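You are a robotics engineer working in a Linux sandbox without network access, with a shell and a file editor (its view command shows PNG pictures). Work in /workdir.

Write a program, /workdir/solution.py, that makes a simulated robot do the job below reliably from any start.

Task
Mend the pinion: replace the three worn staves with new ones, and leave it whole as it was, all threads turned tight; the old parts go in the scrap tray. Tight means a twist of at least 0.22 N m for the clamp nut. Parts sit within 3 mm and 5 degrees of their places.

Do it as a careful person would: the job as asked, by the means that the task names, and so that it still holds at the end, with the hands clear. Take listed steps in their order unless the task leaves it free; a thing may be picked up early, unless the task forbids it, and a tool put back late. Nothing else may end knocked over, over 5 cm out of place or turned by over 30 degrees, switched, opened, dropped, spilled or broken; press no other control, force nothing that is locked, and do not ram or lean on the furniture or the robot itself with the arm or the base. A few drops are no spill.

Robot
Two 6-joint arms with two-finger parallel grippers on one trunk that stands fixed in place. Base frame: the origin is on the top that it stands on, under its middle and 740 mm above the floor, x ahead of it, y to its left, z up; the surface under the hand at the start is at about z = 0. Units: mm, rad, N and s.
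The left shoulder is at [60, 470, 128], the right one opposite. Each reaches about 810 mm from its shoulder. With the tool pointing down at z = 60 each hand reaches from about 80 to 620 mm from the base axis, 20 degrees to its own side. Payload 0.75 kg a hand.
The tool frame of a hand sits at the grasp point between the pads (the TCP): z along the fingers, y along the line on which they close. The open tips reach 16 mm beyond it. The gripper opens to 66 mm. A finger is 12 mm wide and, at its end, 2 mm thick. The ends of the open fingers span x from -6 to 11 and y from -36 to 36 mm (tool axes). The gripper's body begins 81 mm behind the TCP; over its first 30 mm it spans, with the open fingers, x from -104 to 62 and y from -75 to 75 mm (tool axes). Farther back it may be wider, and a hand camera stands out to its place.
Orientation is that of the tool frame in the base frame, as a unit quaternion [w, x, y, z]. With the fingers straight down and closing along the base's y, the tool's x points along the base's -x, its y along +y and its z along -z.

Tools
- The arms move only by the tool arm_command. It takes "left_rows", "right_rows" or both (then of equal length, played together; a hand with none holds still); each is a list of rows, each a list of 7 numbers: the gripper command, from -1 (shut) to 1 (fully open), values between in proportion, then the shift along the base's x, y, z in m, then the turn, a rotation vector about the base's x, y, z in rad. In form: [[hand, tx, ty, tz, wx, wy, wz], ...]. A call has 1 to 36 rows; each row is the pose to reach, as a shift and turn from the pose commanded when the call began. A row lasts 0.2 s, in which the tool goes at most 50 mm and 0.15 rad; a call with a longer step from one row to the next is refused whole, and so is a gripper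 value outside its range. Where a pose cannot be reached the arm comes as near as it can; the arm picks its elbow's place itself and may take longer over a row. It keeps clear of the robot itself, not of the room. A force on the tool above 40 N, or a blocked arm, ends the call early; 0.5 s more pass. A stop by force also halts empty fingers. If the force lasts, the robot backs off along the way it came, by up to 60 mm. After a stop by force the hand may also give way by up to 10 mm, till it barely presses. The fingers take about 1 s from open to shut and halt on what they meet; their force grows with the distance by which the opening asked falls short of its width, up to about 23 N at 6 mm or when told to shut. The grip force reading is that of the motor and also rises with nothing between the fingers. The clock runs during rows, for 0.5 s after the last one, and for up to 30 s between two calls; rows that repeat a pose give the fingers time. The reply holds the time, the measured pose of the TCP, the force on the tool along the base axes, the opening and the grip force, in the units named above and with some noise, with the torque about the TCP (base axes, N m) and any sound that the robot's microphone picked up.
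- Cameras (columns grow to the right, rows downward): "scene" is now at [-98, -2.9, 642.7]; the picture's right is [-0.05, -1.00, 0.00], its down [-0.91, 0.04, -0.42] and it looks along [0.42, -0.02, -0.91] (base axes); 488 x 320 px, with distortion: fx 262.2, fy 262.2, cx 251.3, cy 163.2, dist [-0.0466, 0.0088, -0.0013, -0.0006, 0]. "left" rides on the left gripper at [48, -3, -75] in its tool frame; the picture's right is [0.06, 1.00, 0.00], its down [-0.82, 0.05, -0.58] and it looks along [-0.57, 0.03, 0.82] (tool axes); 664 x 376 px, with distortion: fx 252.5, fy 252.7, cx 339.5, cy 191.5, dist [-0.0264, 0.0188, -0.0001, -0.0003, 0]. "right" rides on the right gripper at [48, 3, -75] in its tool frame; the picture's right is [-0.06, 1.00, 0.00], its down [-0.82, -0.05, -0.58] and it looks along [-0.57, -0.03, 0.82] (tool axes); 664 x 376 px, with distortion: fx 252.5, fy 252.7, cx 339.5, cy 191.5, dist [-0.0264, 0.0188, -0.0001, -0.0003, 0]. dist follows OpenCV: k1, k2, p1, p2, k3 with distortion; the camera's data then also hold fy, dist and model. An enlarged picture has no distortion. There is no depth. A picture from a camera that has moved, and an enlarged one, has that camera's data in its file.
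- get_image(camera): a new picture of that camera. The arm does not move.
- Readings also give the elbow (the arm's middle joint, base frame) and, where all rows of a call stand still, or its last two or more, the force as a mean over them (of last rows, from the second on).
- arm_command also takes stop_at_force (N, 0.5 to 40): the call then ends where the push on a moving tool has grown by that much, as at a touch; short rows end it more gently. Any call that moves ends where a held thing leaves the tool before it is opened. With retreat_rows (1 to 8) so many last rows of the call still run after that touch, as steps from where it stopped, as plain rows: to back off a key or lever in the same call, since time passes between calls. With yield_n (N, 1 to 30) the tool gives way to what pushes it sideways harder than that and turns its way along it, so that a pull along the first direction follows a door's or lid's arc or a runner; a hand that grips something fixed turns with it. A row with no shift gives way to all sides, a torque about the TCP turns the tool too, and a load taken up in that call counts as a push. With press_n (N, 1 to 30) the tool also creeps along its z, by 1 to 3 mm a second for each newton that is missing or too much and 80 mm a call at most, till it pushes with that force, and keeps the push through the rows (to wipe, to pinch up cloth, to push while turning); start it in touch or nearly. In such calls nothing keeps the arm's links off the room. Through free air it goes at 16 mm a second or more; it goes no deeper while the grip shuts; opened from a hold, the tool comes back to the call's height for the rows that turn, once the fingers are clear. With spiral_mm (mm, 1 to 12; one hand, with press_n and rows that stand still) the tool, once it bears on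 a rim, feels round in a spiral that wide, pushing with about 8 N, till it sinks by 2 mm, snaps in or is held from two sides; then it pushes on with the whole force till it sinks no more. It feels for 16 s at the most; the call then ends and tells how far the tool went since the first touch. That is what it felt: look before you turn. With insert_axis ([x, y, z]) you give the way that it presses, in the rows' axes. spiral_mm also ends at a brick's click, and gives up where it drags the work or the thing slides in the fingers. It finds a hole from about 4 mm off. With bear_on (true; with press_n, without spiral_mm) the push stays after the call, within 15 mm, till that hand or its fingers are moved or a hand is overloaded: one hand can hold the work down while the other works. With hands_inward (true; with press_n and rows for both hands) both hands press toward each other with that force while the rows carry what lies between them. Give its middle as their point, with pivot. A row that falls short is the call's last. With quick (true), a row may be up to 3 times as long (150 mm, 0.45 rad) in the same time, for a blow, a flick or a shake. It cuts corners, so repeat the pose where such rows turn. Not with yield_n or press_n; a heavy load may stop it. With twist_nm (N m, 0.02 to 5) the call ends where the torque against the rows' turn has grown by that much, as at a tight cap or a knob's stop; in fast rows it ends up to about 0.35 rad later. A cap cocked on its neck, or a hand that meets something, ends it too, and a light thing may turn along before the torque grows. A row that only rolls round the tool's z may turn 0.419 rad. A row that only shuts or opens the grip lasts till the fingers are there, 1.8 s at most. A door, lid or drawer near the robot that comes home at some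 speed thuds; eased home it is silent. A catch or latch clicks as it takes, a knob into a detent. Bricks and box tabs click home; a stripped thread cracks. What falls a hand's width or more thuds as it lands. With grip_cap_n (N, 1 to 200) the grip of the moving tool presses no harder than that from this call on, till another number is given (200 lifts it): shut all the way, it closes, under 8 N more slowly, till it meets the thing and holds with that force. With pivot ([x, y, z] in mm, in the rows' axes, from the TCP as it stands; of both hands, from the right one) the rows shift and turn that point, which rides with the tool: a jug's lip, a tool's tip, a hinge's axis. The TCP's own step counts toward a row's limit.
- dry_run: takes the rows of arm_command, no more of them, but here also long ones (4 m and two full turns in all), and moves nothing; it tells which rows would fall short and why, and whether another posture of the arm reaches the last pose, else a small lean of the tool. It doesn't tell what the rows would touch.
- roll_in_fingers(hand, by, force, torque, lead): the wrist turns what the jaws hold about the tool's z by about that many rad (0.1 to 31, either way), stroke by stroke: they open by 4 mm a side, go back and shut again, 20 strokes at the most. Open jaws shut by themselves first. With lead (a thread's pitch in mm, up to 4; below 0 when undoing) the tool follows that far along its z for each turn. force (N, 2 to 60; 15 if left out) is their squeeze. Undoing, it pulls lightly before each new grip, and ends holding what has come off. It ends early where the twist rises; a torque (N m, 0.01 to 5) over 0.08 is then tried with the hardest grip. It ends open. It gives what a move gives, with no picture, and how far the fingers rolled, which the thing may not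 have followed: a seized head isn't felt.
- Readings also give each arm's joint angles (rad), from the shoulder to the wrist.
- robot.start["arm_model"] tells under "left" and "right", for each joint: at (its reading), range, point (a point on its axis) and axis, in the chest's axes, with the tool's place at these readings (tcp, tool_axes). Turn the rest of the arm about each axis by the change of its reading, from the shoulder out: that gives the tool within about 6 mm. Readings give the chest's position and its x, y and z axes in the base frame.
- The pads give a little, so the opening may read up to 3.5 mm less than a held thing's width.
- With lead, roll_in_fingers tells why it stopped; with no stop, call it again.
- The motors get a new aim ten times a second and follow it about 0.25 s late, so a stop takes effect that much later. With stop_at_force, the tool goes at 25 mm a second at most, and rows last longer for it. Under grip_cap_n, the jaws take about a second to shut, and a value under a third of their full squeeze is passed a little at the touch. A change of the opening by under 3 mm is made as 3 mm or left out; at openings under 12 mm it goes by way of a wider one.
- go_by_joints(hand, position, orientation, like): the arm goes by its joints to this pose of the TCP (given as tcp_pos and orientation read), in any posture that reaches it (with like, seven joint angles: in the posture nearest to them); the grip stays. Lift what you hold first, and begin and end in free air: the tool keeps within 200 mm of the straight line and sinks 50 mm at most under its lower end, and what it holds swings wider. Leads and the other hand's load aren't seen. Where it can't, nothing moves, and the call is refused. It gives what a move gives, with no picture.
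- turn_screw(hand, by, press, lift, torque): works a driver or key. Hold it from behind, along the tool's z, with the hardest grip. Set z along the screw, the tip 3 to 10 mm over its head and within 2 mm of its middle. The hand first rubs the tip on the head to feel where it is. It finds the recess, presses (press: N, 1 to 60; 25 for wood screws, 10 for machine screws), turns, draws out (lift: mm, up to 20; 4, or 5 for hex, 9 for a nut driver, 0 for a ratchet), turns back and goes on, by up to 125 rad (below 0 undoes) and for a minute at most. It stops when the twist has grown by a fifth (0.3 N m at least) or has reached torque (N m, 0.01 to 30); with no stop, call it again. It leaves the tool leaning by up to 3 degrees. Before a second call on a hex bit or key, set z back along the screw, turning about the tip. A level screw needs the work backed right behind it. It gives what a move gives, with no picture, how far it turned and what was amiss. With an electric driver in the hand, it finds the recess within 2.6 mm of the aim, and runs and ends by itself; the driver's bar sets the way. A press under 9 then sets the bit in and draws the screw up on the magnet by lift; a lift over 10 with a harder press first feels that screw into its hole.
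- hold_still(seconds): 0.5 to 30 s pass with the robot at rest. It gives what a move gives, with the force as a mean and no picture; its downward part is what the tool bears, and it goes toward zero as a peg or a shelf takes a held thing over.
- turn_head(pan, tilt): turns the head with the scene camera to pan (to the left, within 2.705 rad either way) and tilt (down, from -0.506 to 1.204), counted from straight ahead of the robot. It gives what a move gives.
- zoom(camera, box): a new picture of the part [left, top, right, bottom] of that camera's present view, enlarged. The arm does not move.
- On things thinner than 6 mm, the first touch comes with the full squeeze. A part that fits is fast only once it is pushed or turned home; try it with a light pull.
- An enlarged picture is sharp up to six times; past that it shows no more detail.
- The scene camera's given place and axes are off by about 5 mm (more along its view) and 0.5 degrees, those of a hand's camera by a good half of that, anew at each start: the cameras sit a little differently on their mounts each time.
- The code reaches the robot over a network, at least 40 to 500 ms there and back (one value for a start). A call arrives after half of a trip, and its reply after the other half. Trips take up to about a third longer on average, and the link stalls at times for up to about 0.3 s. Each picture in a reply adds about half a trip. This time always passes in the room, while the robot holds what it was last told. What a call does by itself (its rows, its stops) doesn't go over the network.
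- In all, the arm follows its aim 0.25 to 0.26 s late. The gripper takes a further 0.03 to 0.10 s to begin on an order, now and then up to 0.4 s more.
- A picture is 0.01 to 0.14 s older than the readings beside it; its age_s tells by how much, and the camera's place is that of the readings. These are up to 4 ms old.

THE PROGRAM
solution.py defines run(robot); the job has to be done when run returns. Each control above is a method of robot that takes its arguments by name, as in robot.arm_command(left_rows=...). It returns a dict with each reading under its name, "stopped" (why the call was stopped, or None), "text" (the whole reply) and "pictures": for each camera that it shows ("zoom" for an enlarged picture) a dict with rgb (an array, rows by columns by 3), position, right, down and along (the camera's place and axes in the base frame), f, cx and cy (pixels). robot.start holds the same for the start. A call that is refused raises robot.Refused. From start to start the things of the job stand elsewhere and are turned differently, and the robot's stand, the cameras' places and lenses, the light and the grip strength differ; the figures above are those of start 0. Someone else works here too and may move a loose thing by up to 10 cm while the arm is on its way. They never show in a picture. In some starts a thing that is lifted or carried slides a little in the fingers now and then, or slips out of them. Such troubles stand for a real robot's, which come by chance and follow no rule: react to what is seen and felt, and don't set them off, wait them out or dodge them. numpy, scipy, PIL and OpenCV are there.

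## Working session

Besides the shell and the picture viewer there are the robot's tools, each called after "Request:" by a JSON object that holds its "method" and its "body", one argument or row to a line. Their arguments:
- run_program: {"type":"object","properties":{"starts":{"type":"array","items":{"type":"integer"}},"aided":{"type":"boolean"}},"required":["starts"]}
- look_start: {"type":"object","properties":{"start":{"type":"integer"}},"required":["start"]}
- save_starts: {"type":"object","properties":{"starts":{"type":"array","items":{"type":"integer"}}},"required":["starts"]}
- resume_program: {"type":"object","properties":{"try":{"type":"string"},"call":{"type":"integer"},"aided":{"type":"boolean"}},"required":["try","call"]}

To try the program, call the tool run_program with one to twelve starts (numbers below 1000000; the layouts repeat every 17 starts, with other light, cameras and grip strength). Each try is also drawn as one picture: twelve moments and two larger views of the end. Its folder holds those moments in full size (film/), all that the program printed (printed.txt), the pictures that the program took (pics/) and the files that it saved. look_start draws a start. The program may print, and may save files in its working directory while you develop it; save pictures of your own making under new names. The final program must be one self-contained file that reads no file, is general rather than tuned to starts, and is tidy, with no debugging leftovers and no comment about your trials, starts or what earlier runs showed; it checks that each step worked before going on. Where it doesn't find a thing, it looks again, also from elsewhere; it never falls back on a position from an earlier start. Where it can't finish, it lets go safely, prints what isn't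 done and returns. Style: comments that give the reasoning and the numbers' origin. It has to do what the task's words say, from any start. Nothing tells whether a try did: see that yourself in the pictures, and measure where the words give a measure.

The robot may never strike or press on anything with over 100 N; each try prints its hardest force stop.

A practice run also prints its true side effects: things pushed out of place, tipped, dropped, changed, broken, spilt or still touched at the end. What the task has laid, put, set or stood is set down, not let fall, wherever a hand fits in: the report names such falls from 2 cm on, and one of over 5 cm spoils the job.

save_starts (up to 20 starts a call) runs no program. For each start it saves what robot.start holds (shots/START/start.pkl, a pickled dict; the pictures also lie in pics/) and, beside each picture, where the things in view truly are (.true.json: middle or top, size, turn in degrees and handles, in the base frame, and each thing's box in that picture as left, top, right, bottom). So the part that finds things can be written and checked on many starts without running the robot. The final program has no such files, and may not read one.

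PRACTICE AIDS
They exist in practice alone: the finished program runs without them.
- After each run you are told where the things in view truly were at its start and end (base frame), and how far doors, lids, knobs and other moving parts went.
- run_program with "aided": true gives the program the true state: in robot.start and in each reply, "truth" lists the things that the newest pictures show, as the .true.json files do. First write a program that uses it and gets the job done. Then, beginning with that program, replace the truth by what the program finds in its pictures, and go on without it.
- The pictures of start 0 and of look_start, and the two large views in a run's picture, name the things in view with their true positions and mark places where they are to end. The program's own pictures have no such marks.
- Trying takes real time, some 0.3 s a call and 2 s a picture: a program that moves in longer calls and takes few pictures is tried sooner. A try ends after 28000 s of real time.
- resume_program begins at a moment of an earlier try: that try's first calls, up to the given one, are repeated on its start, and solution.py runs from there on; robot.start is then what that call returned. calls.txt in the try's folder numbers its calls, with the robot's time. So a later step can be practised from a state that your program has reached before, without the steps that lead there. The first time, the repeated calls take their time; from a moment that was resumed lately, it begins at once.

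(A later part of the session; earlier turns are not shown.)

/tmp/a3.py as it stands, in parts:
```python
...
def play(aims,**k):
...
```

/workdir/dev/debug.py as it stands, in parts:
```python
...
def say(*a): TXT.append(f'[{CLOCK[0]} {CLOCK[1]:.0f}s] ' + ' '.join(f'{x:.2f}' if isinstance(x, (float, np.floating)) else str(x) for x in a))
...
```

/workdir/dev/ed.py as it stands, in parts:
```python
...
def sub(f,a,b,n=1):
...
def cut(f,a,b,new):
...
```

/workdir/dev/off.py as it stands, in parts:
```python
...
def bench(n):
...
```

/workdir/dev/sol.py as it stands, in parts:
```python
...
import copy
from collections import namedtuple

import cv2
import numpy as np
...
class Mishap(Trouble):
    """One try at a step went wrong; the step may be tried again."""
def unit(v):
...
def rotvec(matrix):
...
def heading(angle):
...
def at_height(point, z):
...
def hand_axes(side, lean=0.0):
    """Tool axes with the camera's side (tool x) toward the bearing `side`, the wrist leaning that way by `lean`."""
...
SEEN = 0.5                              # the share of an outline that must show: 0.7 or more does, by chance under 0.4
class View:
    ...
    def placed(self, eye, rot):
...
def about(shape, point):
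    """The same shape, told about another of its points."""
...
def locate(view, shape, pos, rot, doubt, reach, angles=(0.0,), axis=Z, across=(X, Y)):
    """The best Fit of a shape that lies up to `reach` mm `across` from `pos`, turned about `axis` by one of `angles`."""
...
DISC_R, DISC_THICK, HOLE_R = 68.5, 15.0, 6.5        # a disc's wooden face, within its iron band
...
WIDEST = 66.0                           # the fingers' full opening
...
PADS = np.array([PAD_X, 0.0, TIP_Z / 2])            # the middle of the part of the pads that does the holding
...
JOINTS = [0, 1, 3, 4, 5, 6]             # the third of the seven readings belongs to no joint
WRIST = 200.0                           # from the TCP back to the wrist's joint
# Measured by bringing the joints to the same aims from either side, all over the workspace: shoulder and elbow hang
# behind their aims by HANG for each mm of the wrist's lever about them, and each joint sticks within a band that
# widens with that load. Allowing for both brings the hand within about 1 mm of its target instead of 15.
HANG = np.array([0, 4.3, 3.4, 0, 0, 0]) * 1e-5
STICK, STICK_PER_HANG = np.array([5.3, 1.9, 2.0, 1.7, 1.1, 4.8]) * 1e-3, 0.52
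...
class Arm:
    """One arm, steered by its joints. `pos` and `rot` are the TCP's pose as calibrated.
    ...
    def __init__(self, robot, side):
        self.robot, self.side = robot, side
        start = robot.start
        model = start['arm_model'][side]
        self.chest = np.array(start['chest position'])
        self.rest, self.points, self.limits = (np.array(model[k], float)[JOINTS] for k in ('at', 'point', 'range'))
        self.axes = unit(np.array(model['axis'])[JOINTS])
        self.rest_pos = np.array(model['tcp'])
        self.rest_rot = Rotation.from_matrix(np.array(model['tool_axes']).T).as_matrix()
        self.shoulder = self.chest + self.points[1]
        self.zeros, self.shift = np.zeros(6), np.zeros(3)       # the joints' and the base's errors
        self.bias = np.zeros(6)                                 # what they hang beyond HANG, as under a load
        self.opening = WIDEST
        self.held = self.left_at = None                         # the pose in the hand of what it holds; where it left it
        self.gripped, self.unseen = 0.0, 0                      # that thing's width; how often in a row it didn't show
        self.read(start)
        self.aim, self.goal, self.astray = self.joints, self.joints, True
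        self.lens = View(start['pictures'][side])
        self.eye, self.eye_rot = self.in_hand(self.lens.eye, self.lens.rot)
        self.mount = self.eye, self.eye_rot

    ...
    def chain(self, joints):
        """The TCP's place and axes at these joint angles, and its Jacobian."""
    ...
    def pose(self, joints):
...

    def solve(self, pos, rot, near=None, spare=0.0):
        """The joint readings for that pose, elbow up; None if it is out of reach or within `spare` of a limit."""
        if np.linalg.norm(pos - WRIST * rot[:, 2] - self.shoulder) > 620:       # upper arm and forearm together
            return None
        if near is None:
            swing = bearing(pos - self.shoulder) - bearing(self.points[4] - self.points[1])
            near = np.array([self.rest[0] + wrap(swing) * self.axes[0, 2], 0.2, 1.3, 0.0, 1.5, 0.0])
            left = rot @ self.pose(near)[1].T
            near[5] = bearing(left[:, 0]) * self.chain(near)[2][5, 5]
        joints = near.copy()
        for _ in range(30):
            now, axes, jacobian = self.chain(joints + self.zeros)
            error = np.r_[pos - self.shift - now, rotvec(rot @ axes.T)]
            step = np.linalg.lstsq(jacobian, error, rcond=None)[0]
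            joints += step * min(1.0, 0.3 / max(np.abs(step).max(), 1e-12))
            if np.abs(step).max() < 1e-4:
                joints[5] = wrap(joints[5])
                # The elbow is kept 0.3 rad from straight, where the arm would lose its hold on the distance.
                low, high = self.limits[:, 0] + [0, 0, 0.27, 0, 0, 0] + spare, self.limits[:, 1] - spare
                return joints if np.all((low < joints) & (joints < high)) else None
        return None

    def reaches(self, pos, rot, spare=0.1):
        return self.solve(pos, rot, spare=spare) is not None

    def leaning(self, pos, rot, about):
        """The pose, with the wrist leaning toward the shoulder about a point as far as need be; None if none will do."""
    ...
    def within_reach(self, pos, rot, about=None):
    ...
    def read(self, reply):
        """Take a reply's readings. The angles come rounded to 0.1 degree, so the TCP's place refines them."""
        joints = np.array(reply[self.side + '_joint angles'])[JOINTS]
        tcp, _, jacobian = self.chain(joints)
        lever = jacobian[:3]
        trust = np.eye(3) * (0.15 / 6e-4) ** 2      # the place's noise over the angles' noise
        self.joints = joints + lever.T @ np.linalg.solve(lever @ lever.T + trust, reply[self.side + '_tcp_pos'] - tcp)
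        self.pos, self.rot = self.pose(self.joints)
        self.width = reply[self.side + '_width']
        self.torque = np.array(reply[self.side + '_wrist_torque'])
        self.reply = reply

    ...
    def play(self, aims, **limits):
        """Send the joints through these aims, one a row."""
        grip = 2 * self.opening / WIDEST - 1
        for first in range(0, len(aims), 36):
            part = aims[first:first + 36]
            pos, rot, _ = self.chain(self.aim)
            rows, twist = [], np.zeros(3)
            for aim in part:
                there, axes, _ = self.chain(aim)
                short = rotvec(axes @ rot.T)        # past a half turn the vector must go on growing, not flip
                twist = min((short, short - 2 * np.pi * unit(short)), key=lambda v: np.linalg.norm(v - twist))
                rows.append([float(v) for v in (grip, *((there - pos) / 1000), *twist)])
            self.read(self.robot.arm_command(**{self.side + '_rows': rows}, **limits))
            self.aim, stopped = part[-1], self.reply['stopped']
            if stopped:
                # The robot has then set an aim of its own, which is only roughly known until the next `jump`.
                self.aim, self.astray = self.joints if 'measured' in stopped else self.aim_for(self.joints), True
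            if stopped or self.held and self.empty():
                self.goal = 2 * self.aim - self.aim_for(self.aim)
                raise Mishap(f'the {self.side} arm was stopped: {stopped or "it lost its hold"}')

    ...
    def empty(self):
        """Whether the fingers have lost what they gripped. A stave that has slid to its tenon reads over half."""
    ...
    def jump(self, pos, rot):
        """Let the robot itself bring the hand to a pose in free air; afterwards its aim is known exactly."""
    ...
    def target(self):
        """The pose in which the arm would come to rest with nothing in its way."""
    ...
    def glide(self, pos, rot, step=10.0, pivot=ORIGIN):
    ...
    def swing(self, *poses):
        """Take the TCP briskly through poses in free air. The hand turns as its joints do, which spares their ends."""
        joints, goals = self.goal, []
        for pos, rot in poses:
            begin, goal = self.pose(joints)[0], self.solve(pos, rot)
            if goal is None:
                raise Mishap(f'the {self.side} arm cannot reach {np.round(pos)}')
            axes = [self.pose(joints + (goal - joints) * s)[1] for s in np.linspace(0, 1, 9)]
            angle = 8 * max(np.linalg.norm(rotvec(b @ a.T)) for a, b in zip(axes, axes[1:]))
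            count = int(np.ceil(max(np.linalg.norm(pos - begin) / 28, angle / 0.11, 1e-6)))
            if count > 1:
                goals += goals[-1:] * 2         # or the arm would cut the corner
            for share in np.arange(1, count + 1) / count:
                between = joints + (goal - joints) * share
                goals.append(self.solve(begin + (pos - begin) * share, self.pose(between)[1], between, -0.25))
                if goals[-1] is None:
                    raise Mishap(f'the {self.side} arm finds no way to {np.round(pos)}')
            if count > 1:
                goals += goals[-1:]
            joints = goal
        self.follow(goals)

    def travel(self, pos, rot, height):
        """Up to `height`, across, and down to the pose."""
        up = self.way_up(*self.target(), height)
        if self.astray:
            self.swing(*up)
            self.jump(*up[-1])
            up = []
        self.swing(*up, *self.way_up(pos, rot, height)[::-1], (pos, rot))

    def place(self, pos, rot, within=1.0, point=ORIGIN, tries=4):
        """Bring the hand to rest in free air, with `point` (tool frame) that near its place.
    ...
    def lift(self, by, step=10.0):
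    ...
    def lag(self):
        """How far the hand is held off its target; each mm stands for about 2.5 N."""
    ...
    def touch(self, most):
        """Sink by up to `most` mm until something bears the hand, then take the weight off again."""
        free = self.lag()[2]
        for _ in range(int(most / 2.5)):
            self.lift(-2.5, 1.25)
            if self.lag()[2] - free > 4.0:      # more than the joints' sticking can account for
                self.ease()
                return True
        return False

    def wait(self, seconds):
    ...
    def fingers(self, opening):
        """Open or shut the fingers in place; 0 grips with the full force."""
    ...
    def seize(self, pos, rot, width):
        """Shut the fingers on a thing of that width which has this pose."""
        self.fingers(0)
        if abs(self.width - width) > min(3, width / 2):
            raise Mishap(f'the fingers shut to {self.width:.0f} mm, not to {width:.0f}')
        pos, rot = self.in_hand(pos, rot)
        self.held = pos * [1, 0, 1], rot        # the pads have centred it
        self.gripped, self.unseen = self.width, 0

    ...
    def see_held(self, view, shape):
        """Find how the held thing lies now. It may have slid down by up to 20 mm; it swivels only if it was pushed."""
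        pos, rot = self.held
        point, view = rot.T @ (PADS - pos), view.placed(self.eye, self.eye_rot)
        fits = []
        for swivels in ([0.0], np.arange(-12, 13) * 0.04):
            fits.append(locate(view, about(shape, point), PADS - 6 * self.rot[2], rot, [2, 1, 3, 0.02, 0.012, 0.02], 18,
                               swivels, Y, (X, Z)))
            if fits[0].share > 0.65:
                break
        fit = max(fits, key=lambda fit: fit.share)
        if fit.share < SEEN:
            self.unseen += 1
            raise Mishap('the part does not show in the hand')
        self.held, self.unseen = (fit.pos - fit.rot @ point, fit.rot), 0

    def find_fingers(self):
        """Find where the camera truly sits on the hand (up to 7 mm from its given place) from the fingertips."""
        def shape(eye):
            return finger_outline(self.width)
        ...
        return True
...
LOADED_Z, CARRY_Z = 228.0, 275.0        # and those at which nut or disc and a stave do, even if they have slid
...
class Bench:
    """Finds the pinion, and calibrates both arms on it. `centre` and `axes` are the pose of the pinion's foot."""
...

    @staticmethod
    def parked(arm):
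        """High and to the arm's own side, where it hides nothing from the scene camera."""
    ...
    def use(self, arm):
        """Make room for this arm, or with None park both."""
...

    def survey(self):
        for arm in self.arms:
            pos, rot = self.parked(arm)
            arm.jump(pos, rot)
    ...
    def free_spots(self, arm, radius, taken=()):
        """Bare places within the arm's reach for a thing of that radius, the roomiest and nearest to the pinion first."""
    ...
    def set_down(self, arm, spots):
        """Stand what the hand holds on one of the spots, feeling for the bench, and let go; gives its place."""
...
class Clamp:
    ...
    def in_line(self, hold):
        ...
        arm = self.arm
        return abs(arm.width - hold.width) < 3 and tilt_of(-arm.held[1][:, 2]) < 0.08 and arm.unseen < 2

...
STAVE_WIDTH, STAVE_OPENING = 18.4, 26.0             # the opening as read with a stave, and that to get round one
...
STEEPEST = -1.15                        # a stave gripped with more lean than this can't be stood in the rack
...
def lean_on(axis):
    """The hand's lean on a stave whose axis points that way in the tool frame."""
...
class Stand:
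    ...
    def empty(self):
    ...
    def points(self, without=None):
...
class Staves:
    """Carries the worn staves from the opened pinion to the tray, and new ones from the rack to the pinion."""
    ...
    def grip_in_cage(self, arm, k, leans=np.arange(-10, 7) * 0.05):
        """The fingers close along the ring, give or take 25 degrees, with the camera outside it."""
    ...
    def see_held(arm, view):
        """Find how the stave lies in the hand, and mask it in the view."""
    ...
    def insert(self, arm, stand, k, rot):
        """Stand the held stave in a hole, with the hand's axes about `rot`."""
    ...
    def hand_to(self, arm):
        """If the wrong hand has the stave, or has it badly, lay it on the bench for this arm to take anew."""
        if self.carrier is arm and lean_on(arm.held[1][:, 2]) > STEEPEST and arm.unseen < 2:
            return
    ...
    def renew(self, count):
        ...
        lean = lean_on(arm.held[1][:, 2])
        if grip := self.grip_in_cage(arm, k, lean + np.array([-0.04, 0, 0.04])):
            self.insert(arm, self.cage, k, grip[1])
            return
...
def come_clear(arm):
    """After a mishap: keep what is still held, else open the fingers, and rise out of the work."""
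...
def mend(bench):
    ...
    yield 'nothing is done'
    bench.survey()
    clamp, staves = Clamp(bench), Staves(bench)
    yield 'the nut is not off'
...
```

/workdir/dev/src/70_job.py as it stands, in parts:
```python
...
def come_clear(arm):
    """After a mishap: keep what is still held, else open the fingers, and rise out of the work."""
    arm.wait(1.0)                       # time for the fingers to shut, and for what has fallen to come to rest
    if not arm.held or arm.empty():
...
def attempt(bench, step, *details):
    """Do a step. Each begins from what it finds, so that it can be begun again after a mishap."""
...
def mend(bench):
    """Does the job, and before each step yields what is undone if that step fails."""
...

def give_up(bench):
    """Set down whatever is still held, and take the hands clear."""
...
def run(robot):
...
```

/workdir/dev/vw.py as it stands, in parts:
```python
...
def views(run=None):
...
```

```bash
cd /workdir && cp -r dev/src dev/src_032
cat > dev/y9.py <<'E'
def main(robot):
    b = Bench(robot)
    for arm in b.arms:
        sg = np.sign(arm.shoulder[1])
        q0 = np.array([-sg*0.6, 0.3, 1.2, 0.0, 1.6, 0.0])
        for j2, j5 in ((0.7, 1.75), (0.5, 1.7), (0.9, 1.6)):
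            arm.jump(*arm.pose(q0)); out = []
            for el in np.arange(0.6, 0.1, -0.025):
                q = np.array([-sg*0.6, j2 - el/2 + .175, el, 0.08, j5, 0.0])
                pos, rot, _ = arm.chain(arm.aim); there, axes, _ = arm.chain(q)
                r = robot._r.dry_run(**{arm.side + '_rows': [[1.0, *map(float, (there - pos) / 1000), *map(float, rotvec(axes @ rot.T))]]})
                say(arm.side, j2, el, np.linalg.norm(there - WRIST * axes[:, 2] - arm.shoulder), r['text'][:170].replace('\n', '|'))
        arm.jump(*b.parked(arm))
    # force while sinking in free air, at several distances from the shoulder
    arm = b.arms[1]
    for d in (205, 300, 400, 520):
        p = at_height(arm.shoulder + d * heading(0.3), 190)
        arm.travel(p, hand_axes(np.pi + .3), 230); arm.place(p, hand_axes(np.pi + .3), tries=1); arm.lift(-15, 4)
        rec = [(arm.lag()[2], arm.reply['right_force'][2])]
        for i in range(8):
            arm.lift(-2.5, 1.25); rec.append((arm.lag()[2], arm.reply['right_force'][2]))
        say('SINK', d, np.array(rec).T)
E
python3 dev/build.py dev/y9.py; cat dev/build.py
```

```text
"""build.py [experiment.py [state.pkl]] -> solution.py"""
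import sys, glob, base64, zlib
src = ''.join(open(f).read() for f in sorted(glob.glob('/workdir/dev/src/*.py')))
open('/workdir/dev/sol.py', 'w').write(src)
if len(sys.argv) > 1:
    src += open('/workdir/dev/debug.py').read()
    if len(sys.argv) > 2:
        src += f'\nSTATE = {base64.b64encode(zlib.compress(open(sys.argv[2], "rb").read()))!r}\nCLOCK[0] = {int(sys.argv[2][:-4].split("_")[-1])}\n'
    else: src += '\nSTATE = None\n'
    src += open(sys.argv[1]).read()
    src += '''
_run = run
def run(robot):
    try: main(Spy(robot))
    except Exception: say(traceback.format_exc()); print(traceback.format_exc()[-200:])
    finally: dump()
'''
compile(src, 'solution.py', 'exec')
open('/workdir/solution.py', 'w').write(src)
```

Request:
{"method": "run_program", "body": {
  "starts": [0]
}}

```text
start 0: the program ran to its end; ended at 111 s after 172 calls; force stops 0; side effects: lantern leaflet is still touched; picture: runs/033_start0/film.png
truly, at the start (base frame, mm): pale stave middle [298.0, 333.0, 54.0], turned -94.0 degrees; pale stave middle [230.0, 75.0, 76.0], turned -90.0 degrees; pale stave middle [294.0, 273.0, 54.0], turned -94.0 degrees; pale stave middle [160.0, 75.0, 76.0], turned -90.0 degrees; pale stave middle [290.0, 213.0, 54.0], turned -94.0 degrees; pale stave middle [160.0, 5.0, 76.0], turned -90.0 degrees; top disc middle [195.0, 40.0, 133.0], turned -90.0 degrees; clamp nut middle [195.0, 40.0, 165.0], turned -90.0 degrees; worn stave middle [145.0, 40.0, 76.0], turned -90.0 degrees; scrap top [234.0, -188.0, 4.0], turned -118.0 degrees; stave rack middle [294.0, 273.0, 8.0], turned -94.0 degrees; lantern leaflet middle [459.0, -210.0, 133.0], turned -90.0 degrees; scrap tray middle [234.0, -188.0, 18.0], turned -118.0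 degrees
truly, at the end (base frame, mm): pale stave middle [298.0, 333.0, 54.0], turned -94.0 degrees; pale stave middle [230.0, 75.0, 76.0], turned -90.0 degrees; pale stave middle [294.0, 273.0, 54.0], turned -94.0 degrees; pale stave middle [160.0, 75.0, 76.0], turned -90.0 degrees; pale stave middle [290.0, 213.0, 54.0], turned -94.0 degrees; pale stave middle [160.0, 5.0, 76.0], turned -90.0 degrees; top disc middle [195.0, 40.0, 133.0], turned -90.0 degrees; clamp nut middle [195.0, 40.0, 165.0], turned -90.0 degrees; worn stave middle [145.0, 40.0, 76.0], turned -90.0 degrees; scrap top [234.0, -188.0, 4.0], turned -118.0 degrees; lantern leaflet middle [541.0, -219.0, 133.0], turned -70.0 degrees; stave rack middle [294.0, 273.0, 8.0], turned -94.0 degrees; scrap tray middle [234.0, -188.0, 18.0], turned -118.0 degrees
```

```bash
cd /workdir && grep -v -E '^\[.*  [lr]\.' runs/033_start0/say.txt | cut -c1-230 | awk 'NR<=22 || (NR>40 && NR<=60) || /SINK/ || /^ \[/'
```

```text
[1 2s] left 0.70 0.60 593.52 every row is in reach
[1 2s] left 0.70 0.57 594.99 every row is in reach
[1 2s] left 0.70 0.55 596.37 every row is in reach
[1 2s] left 0.70 0.52 597.65 every row is in reach
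[1 2s] left 0.70 0.50 598.85 every row is in reach
[1 2s] left 0.70 0.47 599.94 every row is in reach
[1 2s] left 0.70 0.45 600.95 every row is in reach
[1 2s] left 0.70 0.42 601.86 every row is in reach
[1 2s] left 0.70 0.40 602.67 every row is in reach
[1 2s] left 0.70 0.37 603.40 every row is in reach
[1 2s] left 0.70 0.35 604.02 every row is in reach
[1 2s] left 0.70 0.32 604.56 every row is in reach
[1 2s] left 0.70 0.30 605.00 every row is in reach
[1 2s] left 0.70 0.27 605.34 every row is in reach
[1 2s] left 0.70 0.25 605.59 every row is in reach
[1 2s] left 0.70 0.22 605.75 every row is in reach
[1 2s] left 0.70 0.20 605.81 every row is in reach
[1 2s] left 0.70 0.17 605.77 every row is in reach
[1 2s] left 0.70 0.15 605.64 every row is in reach
[1 2s] left 0.70 0.12 605.42 every row is in reach
[2 6s] left 0.50 0.60 593.51 every row is in reach
[2 6s] left 0.50 0.57 594.98 every row is in reach
[3 10s] left 0.90 0.60 593.48 every row is in reach
[3 10s] left 0.90 0.57 594.95 every row is in reach
[3 10s] left 0.90 0.55 596.33 every row is in reach
[3 10s] left 0.90 0.52 597.61 every row is in reach
[3 10s] left 0.90 0.50 598.80 every row is in reach
[3 10s] left 0.90 0.47 599.90 every row is in reach
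[3 10s] left 0.90 0.45 600.91 every row is in reach
[3 10s] left 0.90 0.42 601.82 every row is in reach
[3 10s] left 0.90 0.40 602.63 every row is in reach
[3 10s] left 0.90 0.37 603.35 every row is in reach
[3 10s] left 0.90 0.35 603.98 every row is in reach
[3 10s] left 0.90 0.32 604.52 every row is in reach
[3 10s] left 0.90 0.30 604.95 every row is in reach
[3 10s] left 0.90 0.27 605.30 every row is in reach
[3 10s] left 0.90 0.25 605.55 every row is in reach
[3 10s] left 0.90 0.22 605.70 every row is in reach
[3 10s] left 0.90 0.20 605.77 every row is in reach
[3 10s] left 0.90 0.17 605.73 every row is in reach
[3 10s] left 0.90 0.15 605.60 every row is in reach
[3 10s] left 0.90 0.12 605.38 every row is in reach
[19 48s] SINK 205 [[ 0.5   0.72 -0.63  0.58  0.93  0.52  0.62  0.38 -0.46]
 [ 0.6   0.2  -0.3   0.6   0.   -0.6   0.2   0.1  -0.9 ]]
[30 69s] SINK 300 [[ 0.2   0.55  0.5  -0.08  0.87  0.88  0.76  0.45  0.25]
 [ 0.7   0.4  -0.6  -1.4   0.3  -0.8  -0.9  -0.3  -0.6 ]]
[41 90s] SINK 400 [[ 0.34  0.28 -0.29 -0.77 -0.14  0.29  2.1   4.4   6.89]
 [ 0.3  -0.6   0.9   0.5  -0.1   1.    4.    5.6   9.  ]]
[52 111s] SINK 520 [[-0.01  0.81 -0.41 -0.79 -1.74 -0.49  1.09  3.49  5.92]
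 [ 2.8   4.    3.7   3.6   2.6   3.    4.9   1.5   6.9 ]]
```

```bash
cd /workdir && cat > dev/y9.py <<'E'
def main(robot):
    b = Bench(robot)
    arm = b.arms[1]
    arm.jump(*b.parked(arm))
    for step in (0.025, 0.1):
        q0 = np.array([1.29, 0.45, 0.8, 0.08, 1.6, 2.84])
        arm.jump(*arm.pose(q0))
        for el in np.arange(0.7, 0.19, -step):
            q = np.array([1.29, 0.45 + (0.8 - el) / 2, el, 0.08, 1.6 + (0.8 - el) / 2, 2.84])
            arm.play([q] * 1); arm.wait(0.5)
            say(el, np.linalg.norm(arm.chain(q)[0] - WRIST * arm.chain(q)[1][:, 2] - arm.shoulder), arm.joints - q, arm.pos)
    # the very rows of the failed move
    Q = np.array([[1.29,0.67,0.75,0.08,1.53,2.83],[1.29,0.7,0.63,0.08,1.63,2.83],[1.29,0.76,0.44,0.08,1.76,2.84],[1.29,0.71,0.41,0.08,1.76,2.84],[1.29,0.7,0.35,0.08,1.78,2.84],[1.29,0.57,0.54,0.08,1.63,2.83]]) - [0, .1, 0, 0, 0, 0]
    arm.jump(*arm.pose(Q[0])); arm.play(list(Q)); arm.wait(.5); say('rows', arm.joints - Q[-1], arm.pos)
    arm.jump(*b.parked(arm))
E
python3 dev/build.py dev/y9.py
```

```text
(no output)
```

Request:
{"method": "run_program", "body": {
  "starts": [27]
}}

```text
start 27: the program ran to its end; ended at 73 s after 61 calls; force stops 0; side effects: none; picture: runs/034_start27/film.png
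truly, at the start (base frame, mm): pale stave middle [291.0, 316.0, 54.0], turned -103.0 degrees; pale stave middle [230.0, 75.0, 76.0], turned -90.0 degrees; pale stave middle [277.0, 257.0, 54.0], turned -103.0 degrees; pale stave middle [160.0, 75.0, 76.0], turned -90.0 degrees; pale stave middle [264.0, 199.0, 54.0], turned -103.0 degrees; pale stave middle [160.0, 5.0, 76.0], turned -90.0 degrees; top disc middle [195.0, 40.0, 133.0], turned -90.0 degrees; clamp nut middle [195.0, 40.0, 165.0], turned -90.0 degrees; worn stave middle [230.0, 5.0, 76.0], turned -90.0 degrees; worn stave middle [145.0, 40.0, 76.0], turned -90.0 degrees; scrap top [197.0, -220.0, 4.0], turned -103.0 degrees; stave rack middle [277.0, 257.0, 8.0], turned -103.0 degrees; lantern leaflet middle [501.0, -204.0, 133.0], turned -92.0 degrees; scrap tray middle [197.0, -220.0, 18.0], turned -103.0 degrees
truly, at the end (base frame, mm): pale stave middle [195.0, -10.0, 76.0], turned -90.0 degrees; pale stave middle [291.0, 316.0, 54.0], turned -103.0 degrees; pale stave middle [245.0, 40.0, 76.0], turned -90.0 degrees; pale stave middle [230.0, 75.0, 76.0], turned -90.0 degrees; pale stave middle [277.0, 257.0, 54.0], turned -103.0 degrees; pale stave middle [160.0, 75.0, 76.0], turned -90.0 degrees; pale stave middle [264.0, 199.0, 54.0], turned -103.0 degrees; pale stave middle [160.0, 5.0, 76.0], turned -90.0 degrees; top disc middle [195.0, 40.0, 133.0], turned -90.0 degrees; clamp nut middle [195.0, 40.0, 165.0], turned -90.0 degrees; worn stave middle [230.0, 5.0, 76.0], turned -90.0 degrees; worn stave middle [145.0, 40.0, 76.0], turned -90.0 degrees; scrap top [197.0, -220.0, 4.0], turned -103.0 degrees; stave rack middle [277.0, 257.0, 8.0], turned -103.0 degrees; lantern leaflet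 middle [501.0, -204.0, 133.0], turned -92.0 degrees; scrap tray middle [197.0, -220.0, 18.0], turned -103.0 degrees
```

```bash
cd /workdir && cut -c1-230 runs/034_start27/say.txt
```

```text
[4 8s] 0.70 586.80 [-0.    0.    0.03 -0.   -0.   -0.  ] [193.99  44.69 269.63]
[6 10s] 0.67 588.64 [-0.    0.    0.03 -0.   -0.   -0.  ] [194.08  46.3  270.85]
[8 12s] 0.65 590.39 [-0.   -0.    0.03 -0.   -0.   -0.  ] [194.42  47.3  272.53]
[10 14s] 0.62 592.05 [-0.   -0.    0.04 -0.   -0.01 -0.  ] [194.69  48.33 272.69]
[12 16s] 0.60 593.62 [-0.   -0.    0.04 -0.   -0.01 -0.  ] [195.12  50.25 273.88]
[14 18s] 0.57 595.09 [-0.    0.    0.03 -0.   -0.    0.  ] [195.28  51.66 275.01]
[16 20s] 0.55 596.47 [-0.    0.    0.03 -0.   -0.01  0.  ] [195.82  53.4  275.13]
[18 22s] 0.52 597.76 [-0.    0.01  0.03 -0.   -0.    0.  ] [196.12  55.05 275.72]
[20 25s] 0.50 598.95 [-0.    0.01  0.02 -0.   -0.    0.  ] [196.47  56.49 276.21]
[22 27s] 0.47 600.05 [-0.   -0.    0.04 -0.   -0.01  0.  ] [196.26  56.52 276.43]
[24 29s] 0.45 601.06 [-0.   -0.01  0.04 -0.   -0.01  0.  ] [196.47  57.22 278.14]
[26 31s] 0.42 601.97 [-0.    0.01  0.02 -0.    0.    0.  ] [196.64  58.23 279.6 ]
[28 33s] 0.40 602.79 [-0.    0.01  0.01 -0.    0.01  0.  ] [196.96  59.52 280.07]
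[30 35s] 0.37 603.51 [-0.   -0.    0.03 -0.   -0.01  0.  ] [197.    59.56 280.15]
[32 38s] 0.35 604.14 [-0.   -0.01  0.06 -0.   -0.02  0.  ] [197.02  59.74 280.14]
[34 40s] 0.32 604.68 [-0.   -0.01  0.05 -0.   -0.02  0.  ] [197.4   61.01 279.43]
[36 42s] 0.30 605.12 [-0.   -0.01  0.06 -0.   -0.02  0.  ] [197.56  61.19 280.06]
[38 44s] 0.27 605.47 [-0.   -0.02  0.08 -0.   -0.03  0.  ] [197.65  61.31 280.24]
[40 46s] 0.25 605.72 [-0.   -0.02  0.07 -0.   -0.03  0.  ] [197.78  62.1  280.35]
[42 48s] 0.22 605.88 [-0.   -0.03  0.09 -0.   -0.04  0.  ] [197.92  62.67 280.33]
[44 50s] 0.20 605.94 [-0.   -0.01  0.06 -0.   -0.02  0.  ] [198.01  62.65 279.98]
[47 54s] 0.70 586.80 [-0.    0.01  0.02 -0.    0.    0.  ] [192.99  46.11 270.17]
[49 56s] 0.60 593.62 [-0.    0.01  0.01 -0.    0.    0.  ] [194.56  51.97 274.21]
[51 58s] 0.50 598.95 [-0.    0.02 -0.01 -0.    0.01  0.  ] [196.11  57.35 277.62]
[53 61s] 0.40 602.79 [-0.    0.01  0.01 -0.    0.    0.  ] [196.99  60.35 278.84]
[55 63s] 0.30 605.12 [-0.    0.03 -0.02  0.    0.02  0.  ] [197.45  62.74 280.07]
[57 65s] 0.20 605.94 [-0.   -0.02  0.08  0.   -0.03  0.  ] [197.57  62.88 280.19]
[60 70s] rows [-0.    0.04 -0.02 -0.    0.01  0.01] [196.67  59.32 335.11]
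```

```bash
cd /workdir/dev && cat off.py t19.py; ls /tmp/over.pkl; grep -h 'GRIP best_grip<grip_in_cage' ../runs/032_*/say.txt | awk '{print $5, $6,$7,$8,$9,$10,$11,$12,$13,$14,$15}' | sort -k1,1 -k2,2 | uniq | head -90 | cut -c1-100 | awk '/lean -(1[0-9]|2[0-9])/'
```

```text
"""offline bench for a layout: real overview, nominal arms"""
import sys, json, time; sys.path.insert(0,'/workdir/dev')
from vw import *
from t10 import mk
import sol
OVER = {}
for r, d in pickle.load(open('/tmp/over.pkl', 'rb')):
    if d['call'] == 8: OVER.setdefault(int(r.split('start')[1]) % 17, d)
class Fake:
    def __init__(s, n):
        s.start = pickle.load(open(f'/workdir/shots/{n}/start.pkl', 'rb')); s.d = OVER[n]
    def turn_head(s, **k): pass
    def get_image(s, camera):
        d = s.d
        return {'pictures': {'scene': dict(rgb=cv2.imdecode(d['png'], 1), position=d['eye'], right=d['rot'][:, 0], down=d['rot'][:, 1], along=d['rot'][:, 2], f=d['focal'][0], fy=d['focal'][1], cx=d['centre'][0], cy=d['centre'][1], dist=d['dist'])}}
def bench(n):
    b = Bench(Fake(n))
    tr = json.load(open(glob.glob(f'/workdir/shots/{n}/pics/*scene.true.json')[0]))['things']
    b.centre = at_height([t for t in tr if t['name'] == 'clamp nut'][0]['centre'], 0); b.axes = LEVEL; b.note('pinion', b.centre)
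    b.rack = b.find_oblong('rack'); b.tray = b.find_oblong('tray')
    return b
class Stop(Exception): pass
class F:
    def __init__(s, pos, rot): s.pos, s.rot = pos, rot
from off import *
from multiprocessing import Pool
def one(n):
    if n not in OVER: return f'{n} none'
    b = bench(n); c = Clamp(b); arm = c.arm; out = f'L{n} {arm.side[0]} '
    log = []
    _b = Arm.best_of
    def best(self, o, room, e=2.5):
        t = time.time(); r = _b(self, o, room, e); log.append((r, room.at(*r) if r else None, time.time() - t)); return r
    Arm.best_of = best
    def stop(*a, **k): raise Stop
    Arm.travel = stop; Bench.use = lambda s, a: a
    def plan(f, *a):
        log.clear()
        try: f(*a)
        except Stop: pass
        except Trouble as e: return None
        return log[-1]
    def first(place, side, d):
        v = next(b.vantages(arm, place, side, d), None)
        return '-' if v is None else f'{np.degrees(wrap(yaw_of(v[1]) - side)):.0f}'
    out += 'looks ' + first(b.centre + 164 * Z, c.side, 130) + ' ' + first(b.centre + 129 * Z, c.side, 190)
    c.disc_home = (b.centre + DISC_Z * Z, LEVEL)
    for name, held, spots in (('nut', (np.array([.7, 0, 21]), DOWN.T @ turn(np.pi / 2 * Z)), lambda: b.free_spots(arm, 35, [ring(s, 95) for s in b.free_spots(arm, DISC_R)[:1]])),
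                              ('disc', (np.array([3.5, 0, 36]), DOWN.T), lambda: b.free_spots(arm, DISC_R))):
        if name == 'disc':
            r = plan(c.take_disc, F(b.centre + DISC_Z * Z, LEVEL)); out += f' | off lean {np.degrees(lean_on(r[0][1][2])):.0f}'
        t = time.time(); S = spots(); t = time.time() - t
        arm.held = held; r = plan(b.set_down, arm, S); arm.held = None
        pos, rot = r[0]; place = pos + rot @ held[0]; prot = rot @ held[1]; b.note(name, place, prot)
        out += f' | {name} {len(S)} {place[:2].round()} skew {np.degrees(wrap(yaw_of(rot) - b.facing(arm, place))):.0f} room {r[1]:.0f}'
        out += ' look ' + first(place + 12 * Z, b.facing(arm, place), 130 if name == 'nut' else 190)
        r = plan(c.take_nut if name == 'nut' else c.take_disc, F(place, prot))
        out += f' re lean {np.degrees(lean_on(r[0][1][2])):.0f} room {r[1]:.0f}'
    s = Staves(b); s.tray = b.tray; ra = b.nearest(s.tray[0]); out += ' | lanes'
    for k in (2, 4, 7):
        g = s.grip_in_cage(ra, k); foot = s.cage.foot(k)
        ra.held = (g[1].T @ (foot - g[0]), g[1].T); s.cage.filled.discard(k)
        s.scrapped = (2, 4, 7).index(k); p = s.into_tray(ra); out += f' {np.degrees(yaw_of(p[0][1])):.0f}'
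    Arm.best_of = _b
    return out
if __name__ == '__main__':
    for r in Pool(2).map(one, range(17)): print(r)
/tmp/over.pkl
left [329.01 -42.06 114.15] side -44.96 lean -11.46 room 1.19 
left [329.08 -42.13 114.21] side -44.96 lean -10.66 room 1.26 
left [333.75 -88.55 112.62] side -44.99 lean -26.32 room 0.10 
left [333.79 -88.59 112.68] side -44.99 lean -25.78 room 0.13 
left [333.79 -88.59 112.69] side -44.99 lean -25.75 room 0.13 
right [197.4 87.77 114.15] side 90.08 lean -11.46 room 1.14 
right [197.58 88.95 114.15] side 89.52 lean -11.46 room 1.14 
right [201.76 89.12 114.15] side 89.88 lean -11.46 room 1.14 
right [204.96 84.29 114.15] side 89.73 lean -11.46 room 1.14 
```

```bash
cd /workdir/dev && cat > t20.py <<'E'
from off import *
from multiprocessing import Pool
def one(n):
    b = bench(n); s = Staves(b); out = f'L{n} {b.centre[:2]}'
    for arm in b.arms:
        out += f' | {arm.side[0]}'
        for k in (2, 4, 7):
            g = s.grip_in_cage(arm, k)
            if g is None: out += f' k{k}: none         '; continue
            e = [arm.solve(g[0] + h * Z, g[1], spare=-.2) for h in (0, 35)]
            out += f' k{k}: {np.degrees(lean_on(g[1][2])):3.0f} el {e[0][2]:.2f} {e[1][2]:.2f}'
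    return out
if __name__ == '__main__':
    for r in Pool(2).map(one, (0, 2, 4, 1, 9, 12, 16)): print(r)
E
python3 t20.py
```

```text
L0 [195.  40.] | l k2:   3 el 1.72 1.64 k4:   3 el 1.53 1.45 k7:  -0 el 1.23 1.14 | r k2: -11 el 0.96 0.84 k4:   3 el 1.07 0.97 k7:  -0 el 1.14 1.04
L2 [145.  40.] | l k2:   3 el 1.78 1.70 k4:  -3 el 1.54 1.46 k7:  -0 el 1.32 1.23 | r k2:  -6 el 0.85 0.71 k4:  -3 el 1.13 1.03 k7:  -0 el 1.24 1.14
L4 [245.  40.] | l k2:   3 el 1.63 1.55 k4:   3 el 1.48 1.39 k7:  -0 el 1.10 1.00 | r k2: -14 el 0.91 0.79 k4:   3 el 0.99 0.88 k7:  -0 el 1.00 0.89
L1 [245. -10.] | l k2:   3 el 1.41 1.32 k4:   3 el 1.20 1.11 k7:  -6 el 0.90 0.77 | r k2:  -3 el 0.95 0.83 k4:   3 el 1.32 1.23 k7:  -0 el 1.31 1.22
L9 [295. -10.] | l k2:   3 el 1.28 1.19 k4:   3 el 1.10 1.00 k7: -11 el 0.90 0.77 | r k2:  -6 el 0.82 0.68 k4:   3 el 1.22 1.13 k7:  -0 el 1.15 1.05
L12 [295.  40.] | l k2:   3 el 1.51 1.43 k4:   3 el 1.39 1.30 k7:  -0 el 0.92 0.80 | r k2: -20 el 0.92 0.80 k4:   9 el 0.93 0.81 k7:   9 el 0.93 0.81
L16 [295. -60.] | l k2:   3 el 0.98 0.86 k4:  14 el 0.94 0.82 k7: -26 el 0.95 0.84 | r k2:   3 el 1.02 0.91 k4:   3 el 1.48 1.40 k7:  -0 el 1.40 1.32
```

```bash
cd /workdir && cat > /tmp/e1.py <<'E'
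import sys; sys.path.insert(0,'dev')
from ed import *
sub(A, """WRIST = 200.0                           # from the TCP back to the wrist's joint
""", """WRIST = 200.0                           # from the TCP back to the wrist's joint
# The elbow is straight at a reading of 0.2 rad, and near that the robot loses its way. So it is kept bent to ELBOW or
# more, at which the wrist is STRETCH from the shoulder.
ELBOW, STRETCH = 0.5, 599.0
""")
sub(A, """        self.shoulder = self.chest + self.points[1]
""", """        self.shoulder, self.limits[2, 0] = self.chest + self.points[1], ELBOW
""")
sub(A, """        self.gripped, self.unseen = 0.0, 0                      # that thing's width; how often in a row it didn't show
""", """        self.gripped, self.mishaps = 0.0, 0                     # that thing's width; what has gone wrong with this grip
""")
sub(A, """        if np.linalg.norm(pos - WRIST * rot[:, 2] - self.shoulder) > 620:       # upper arm and forearm together
            return None
""", """        if np.linalg.norm(self.overreach(pos, rot)) > 5:
            return None
""")
sub(A, """    def solve(self, pos, rot, near=None, spare=0.0):
""", """    def overreach(self, pos, rot):
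        \"\"\"How far and which way the wrist would lie beyond STRETCH.\"\"\"
        out = pos - WRIST * rot[:, 2] - self.shoulder - self.shift
        return unit(out) * max(np.linalg.norm(out) - STRETCH, 0)

    def solve(self, pos, rot, near=None, spare=0.0):
""")
sub(A, """                # The elbow is kept 0.3 rad from straight, where the arm would lose its hold on the distance.
                low, high = self.limits[:, 0] + [0, 0, 0.27, 0, 0, 0] + spare, self.limits[:, 1] - spare
                return joints if np.all((low < joints) & (joints < high)) else None
""", """                inside = (self.limits[:, 0] + spare < joints) & (joints < self.limits[:, 1] - spare)
                return joints if inside.all() else None
""")
sub(A, """                goals.append(self.solve(begin + (pos - begin) * share, self.pose(between)[1], between, -0.25))
""", """                place, axes = begin + (pos - begin) * share, self.pose(between)[1]
                goals.append(self.solve(place - self.overreach(place, axes), axes, between, -0.1))
""")
sub(A, """        self.torque = np.array(reply[self.side + '_wrist_torque'])
""", """        self.force, self.torque = (np.array(reply[self.side + name]) for name in ('_force', '_wrist_torque'))
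""")
sub(A, """            self.aim, stopped = part[-1], self.reply['stopped']
""", """            # A row that falls short ends the call as well, which only the reply's text tells.
            self.aim, stopped = part[-1], self.reply['stopped'] or 'out of reach' in self.reply['text'] and 'out of reach'
""")
sub(A, """        free = self.lag()[2]
        for _ in range(int(most / 2.5)):
            self.lift(-2.5, 1.25)
            if self.lag()[2] - free > 4.0:      # more than the joints' sticking can account for
""", """        lag, force = self.lag()[2], self.force[2]
        for _ in range(int(most / 2.5)):
            self.lift(-2.5, 1.25)
            # Both are more than the joints' sticking can account for. Near the shoulder the arm is too stiff to lag.
            if self.lag()[2] - lag > 4 or self.force[2] - force > 9:
""")
sub(A, "self.gripped, self.unseen = self.width, 0", "self.gripped, self.mishaps = self.width, 0")
cut(A, "        point, view = rot.T @ (PADS - pos)", "    def find_fingers", """        point, view = rot.T @ (PADS - pos), view.placed(self.eye, self.eye_rot)
        down, fits = unit(-self.rot[2] * [1, 0, 1]), []
        for swivels in ([0.0], np.arange(-12, 13) * 0.04):
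            fits.append(locate(view, about(shape, point), PADS + 8 * down, rot, [2, 1, 3, 0.02, 0.012, 0.02], 14,
                               swivels, Y, (down, 0.3 * np.cross(Y, down))))
            if fits[0].share > 0.65:
                break
        fit = max(fits, key=lambda fit: fit.share)
        if fit.share < SEEN:
            raise Mishap('the part does not show in the hand')
        self.held = fit.pos - fit.rot @ point, fit.rot

""")
sub(C, "and arm.unseen < 2", "and arm.mishaps < 2")
sub(S, "> STEEPEST and arm.unseen < 2:", "> STEEPEST and arm.mishaps < 5:")
sub(S, """        if grip := self.grip_in_cage(arm, k, lean + np.array([-0.04, 0, 0.04])):
""", """        if arm.mishaps < 3 and (grip := self.grip_in_cage(arm, k, lean + np.array([-0.04, 0, 0.04]))):
""")
sub(J, """    arm.wait(1.0)                       # time""", """    arm.mishaps += 1
    arm.wait(1.0)                       # time""")
cut(J, "def give_up(bench):", "def run(robot):", """def let_go(bench):
    \"\"\"Set down whatever is still held, and take the hands clear.\"\"\"
    for arm in bench.arms:
        if arm.held:
            bench.set_down(arm, bench.free_spots(arm, DISC_R))
    bench.use(None)


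""")
cut(J, "def run(robot):", None, "") if 0 else None
s=open(J).read(); s=s[:s.index('def run(robot):')]+'''def run(robot):
    bench, undone = Bench(robot), None
    try:
        for undone in mend(bench):
            pass
        print('The pinion is mended.')
    except (Trouble, robot.Refused) as trouble:
        print(f'Not finished: {undone}, nor what comes after it ({trouble}).')
        bench.spoilt = True
    try:
        attempt(bench, let_go, bench)
    except (Trouble, robot.Refused) as trouble:
        print(f'The hands could not be taken clear ({trouble}).')
'''
open(J,'w').write(s)
E
cat dev/ed.py; python3 /tmp/e1.py && sed -n 1,30p dev/src/70_job.py
```

```text
H,V,P,R,A,B,C,S,J=['/workdir/dev/src/'+f for f in '00_head.py 10_view.py 20_parts.py 25_room.py 30_arm.py 40_bench.py 50_clamp.py 60_staves.py 70_job.py'.split()]
D='/workdir/dev/debug.py'
def sub(f,a,b,n=1):
    s=open(f).read(); assert s.count(a)==n,(f,a,s.count(a)); open(f,'w').write(s.replace(a,b))
def cut(f,a,b,new):
    s=open(f).read(); i=s.index(a); j=s.index(b,i) if b else len(s); open(f,'w').write(s[:i]+new+s[j:])


# ---------------------------------------------------------------------------------------------------------------
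# The job

def come_clear(arm):
    """After a mishap: keep what is still held, else open the fingers, and rise out of the work."""
    arm.mishaps += 1
    arm.wait(1.0)                       # time for the fingers to shut, and for what has fallen to come to rest
    if not arm.held or arm.empty():
        arm.fingers(min(max(arm.width + 8, STAVE_OPENING), WIDEST))
    pos, rot = arm.target()
    arm.glide(*arm.within_reach(pos + 30 * Z, rot), 5)


def attempt(bench, step, *details):
    """Do a step. Each begins from what it finds, so that it can be begun again after a mishap."""
    for left in reversed(range(10)):
        try:
            return step(*details)
        except (Mishap, bench.robot.Refused):
            if not left:
                raise
            if bench.out:
                come_clear(bench.out)


def mend(bench):
    """Does the job, and before each step yields what is undone if that step fails."""
    yield 'nothing is done'
```

```bash
cd /workdir && cat > /tmp/e2.py <<'E'
import sys; sys.path.insert(0,'dev')
from ed import *
sub(H, "from collections import namedtuple\n", "from collections import namedtuple\nfrom contextlib import suppress\n")
cut(J, "def come_clear(arm):", "def mend(bench):", '''def come_clear(arm):
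    """After a mishap: keep what is still held, else open the fingers, and rise out of the work."""
    arm.mishaps += 1
    for _ in range(3):
        with suppress(Mishap, arm.robot.Refused):
            arm.wait(1.0)               # time for the fingers to shut, and for what has fallen to come to rest
            if not arm.held or arm.empty():
                arm.fingers(min(max(arm.width + 8, STAVE_OPENING), WIDEST))
            pos, rot = arm.target()
            arm.glide(*arm.within_reach(pos + np.clip(CARRY_Z - pos[2], 0, 30) * Z, rot), 5)
            return


def attempt(bench, step, *details):
    """Do a step. Each begins from what it finds, so that it can be begun again after a mishap."""
    for left in reversed(range(10)):
        try:
            return step(*details)
        except (Trouble, bench.robot.Refused) as trouble:
            if bench.out:
                come_clear(bench.out)
            if not left or type(trouble) is Trouble:
                raise


''')
sub(J, "    bench.survey()\n", "    attempt(bench, bench.survey)\n")
cut(J, "def let_go(bench):", "def run(robot):", "")
sub(J, "        bench.spoilt = True\n", "")
sub(J, "attempt(bench, let_go, bench)", "attempt(bench, bench.let_go)")
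sub(B, """    @staticmethod
    def facing(""", '''    def let_go(self):
        """Set down whatever is still held, and take the hands clear."""
        for arm in self.arms:
            if arm.held:
                self.set_down(arm, self.free_spots(arm, DISC_R))
        self.use(None)

    @staticmethod
    def facing(''')
sub(B, """    def survey(self):
        for arm""", """    def survey(self):
        self.use(None)
        for arm""")
sub(A, """    def reaches(self, pos, rot, spare=0.1):
        return self.solve(pos, rot, spare=spare) is not None
""", """    def reaches(self, pos, rot, spare=0.1):
        barred = any(np.linalg.norm(pos - place) < 50 and np.linalg.norm(rot - axes) < 0.5 for place, axes in self.barred)
        return not barred and self.solve(pos, rot, spare=spare) is not None
""")
sub(A, """        self.read(start)
""", """        self.barred = []                                        # poses at which the arm would meet the robot's body
        self.read(start)
""")
sub(A, """            # A row that falls short ends the call as well, which only the reply's text tells.
            self.aim, stopped = part[-1], self.reply['stopped'] or 'out of reach' in self.reply['text'] and 'out of reach'
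""", """            self.aim, stopped = part[-1], self.reply['stopped']
            if 'out of reach' in self.reply['text']:        # a row that falls short ends the call as well
                stopped = stopped or 'a pose was out of reach'
                self.barred += [self.pose(aims[-1])] * ("robot's body" in self.reply['text'])
""")
sub(A, """            self.swing(*up)
            self.jump(*up[-1])
""", """            self.swing(*up)
            with suppress(self.robot.Refused):      # till it works, `place` makes up for the aim's error
                self.jump(*up[-1])
""")
E
python3 /tmp/e2.py && python3 dev/build.py && cat > dev/t21.py <<'E'
"""see_held on all stored stave views"""
import sys; sys.path.insert(0,'/workdir/dev')
from vw import *
import sol
from multiprocessing import Pool
class Ar: pass
def one(run):
    out=[]; seen=set()
    steps=[(int(l[1:].split()[0]), l.split('==')[1].split()[0]) for l in open(run+'/say.txt') if '==' in l]
    for v in views(run):
        if v.tag!='see_held' or v.d['call'] in seen: continue
        step=[s for c,s in steps if c<v.d['call']][-1]
        if step not in('scrap','renew'): continue
        key=[c for c,s in steps if c<v.d['call']][-1]
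        if key in seen: continue
        seen.add(key)
        p0,r0=v.d['prior']; a=Ar(); a.eye,a.eye_rot=v.eye,v.rot
        a.rot=np.array([X,Y,-(p0-PADS)/6]); a.held=(PADS-79*r0[:,2],r0)
        fits=[]; L=sol.locate
        def loc(*k,**kw): f=L(*k,**kw); fits.append(f); return f
        sol.locate=loc
        try: Arm.see_held(a,v,stave_shape)
        except Trouble: pass
        sol.locate=L
        f=max(fits,key=lambda f:f.share)
        out.append((run[-11:],v.d['call'],np.degrees(lean_on(r0[:,2])),f.pos-PADS,np.degrees(rotvec(f.rot@r0.T)),f.share,f.count,len(fits),v.d['fit'][0]-PADS))
    return out
if __name__=='__main__':
    R=sum(Pool(2).map(one,sorted(glob.glob('/workdir/runs/03[012]_*'))),[])
    print(len(R),'median share',np.median([r[5] for r in R]),'min',np.sort([r[5] for r in R])[:8])
    for r in R:
        if r[2]<-14 or np.linalg.norm(r[3]-r[8])>1.2 or r[5]<.7 or r[7]>1: print(r[0],r[1],f'lean {r[2]:.0f}',r[3],r[4],f'{r[5]:.2f}',r[6],r[7],'old',r[8])
E
python3 dev/t21.py
```

```text
multiprocessing.pool.RemoteTraceback: 
"""
Traceback (most recent call last):
  File "/workdir/dev/t21.py", line 9, in one
    steps=[(int(l[1:].split()[0]), l.split('==')[1].split()[0]) for l in open(run+'/say.txt') if '==' in l]
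            ~~~^^^^^^^^^^^^^^^^^^
ValueError: invalid literal for int() with base 10: "keep('lost',"
"""

The above exception was the direct cause of the following exception:

Traceback (most recent call last):
  File "/workdir/dev/t21.py", line 29, in <module>
    R=sum(Pool(2).map(one,sorted(glob.glob('/workdir/runs/03[012]_*'))),[])
          ~~~~~~~~~~~^^^^^^^^^^^^^^^^^^^^^^^^^^^^^^^^^^^^^^^^^^^^^^^^^^
ValueError: invalid literal for int() with base 10: "keep('lost',"
```

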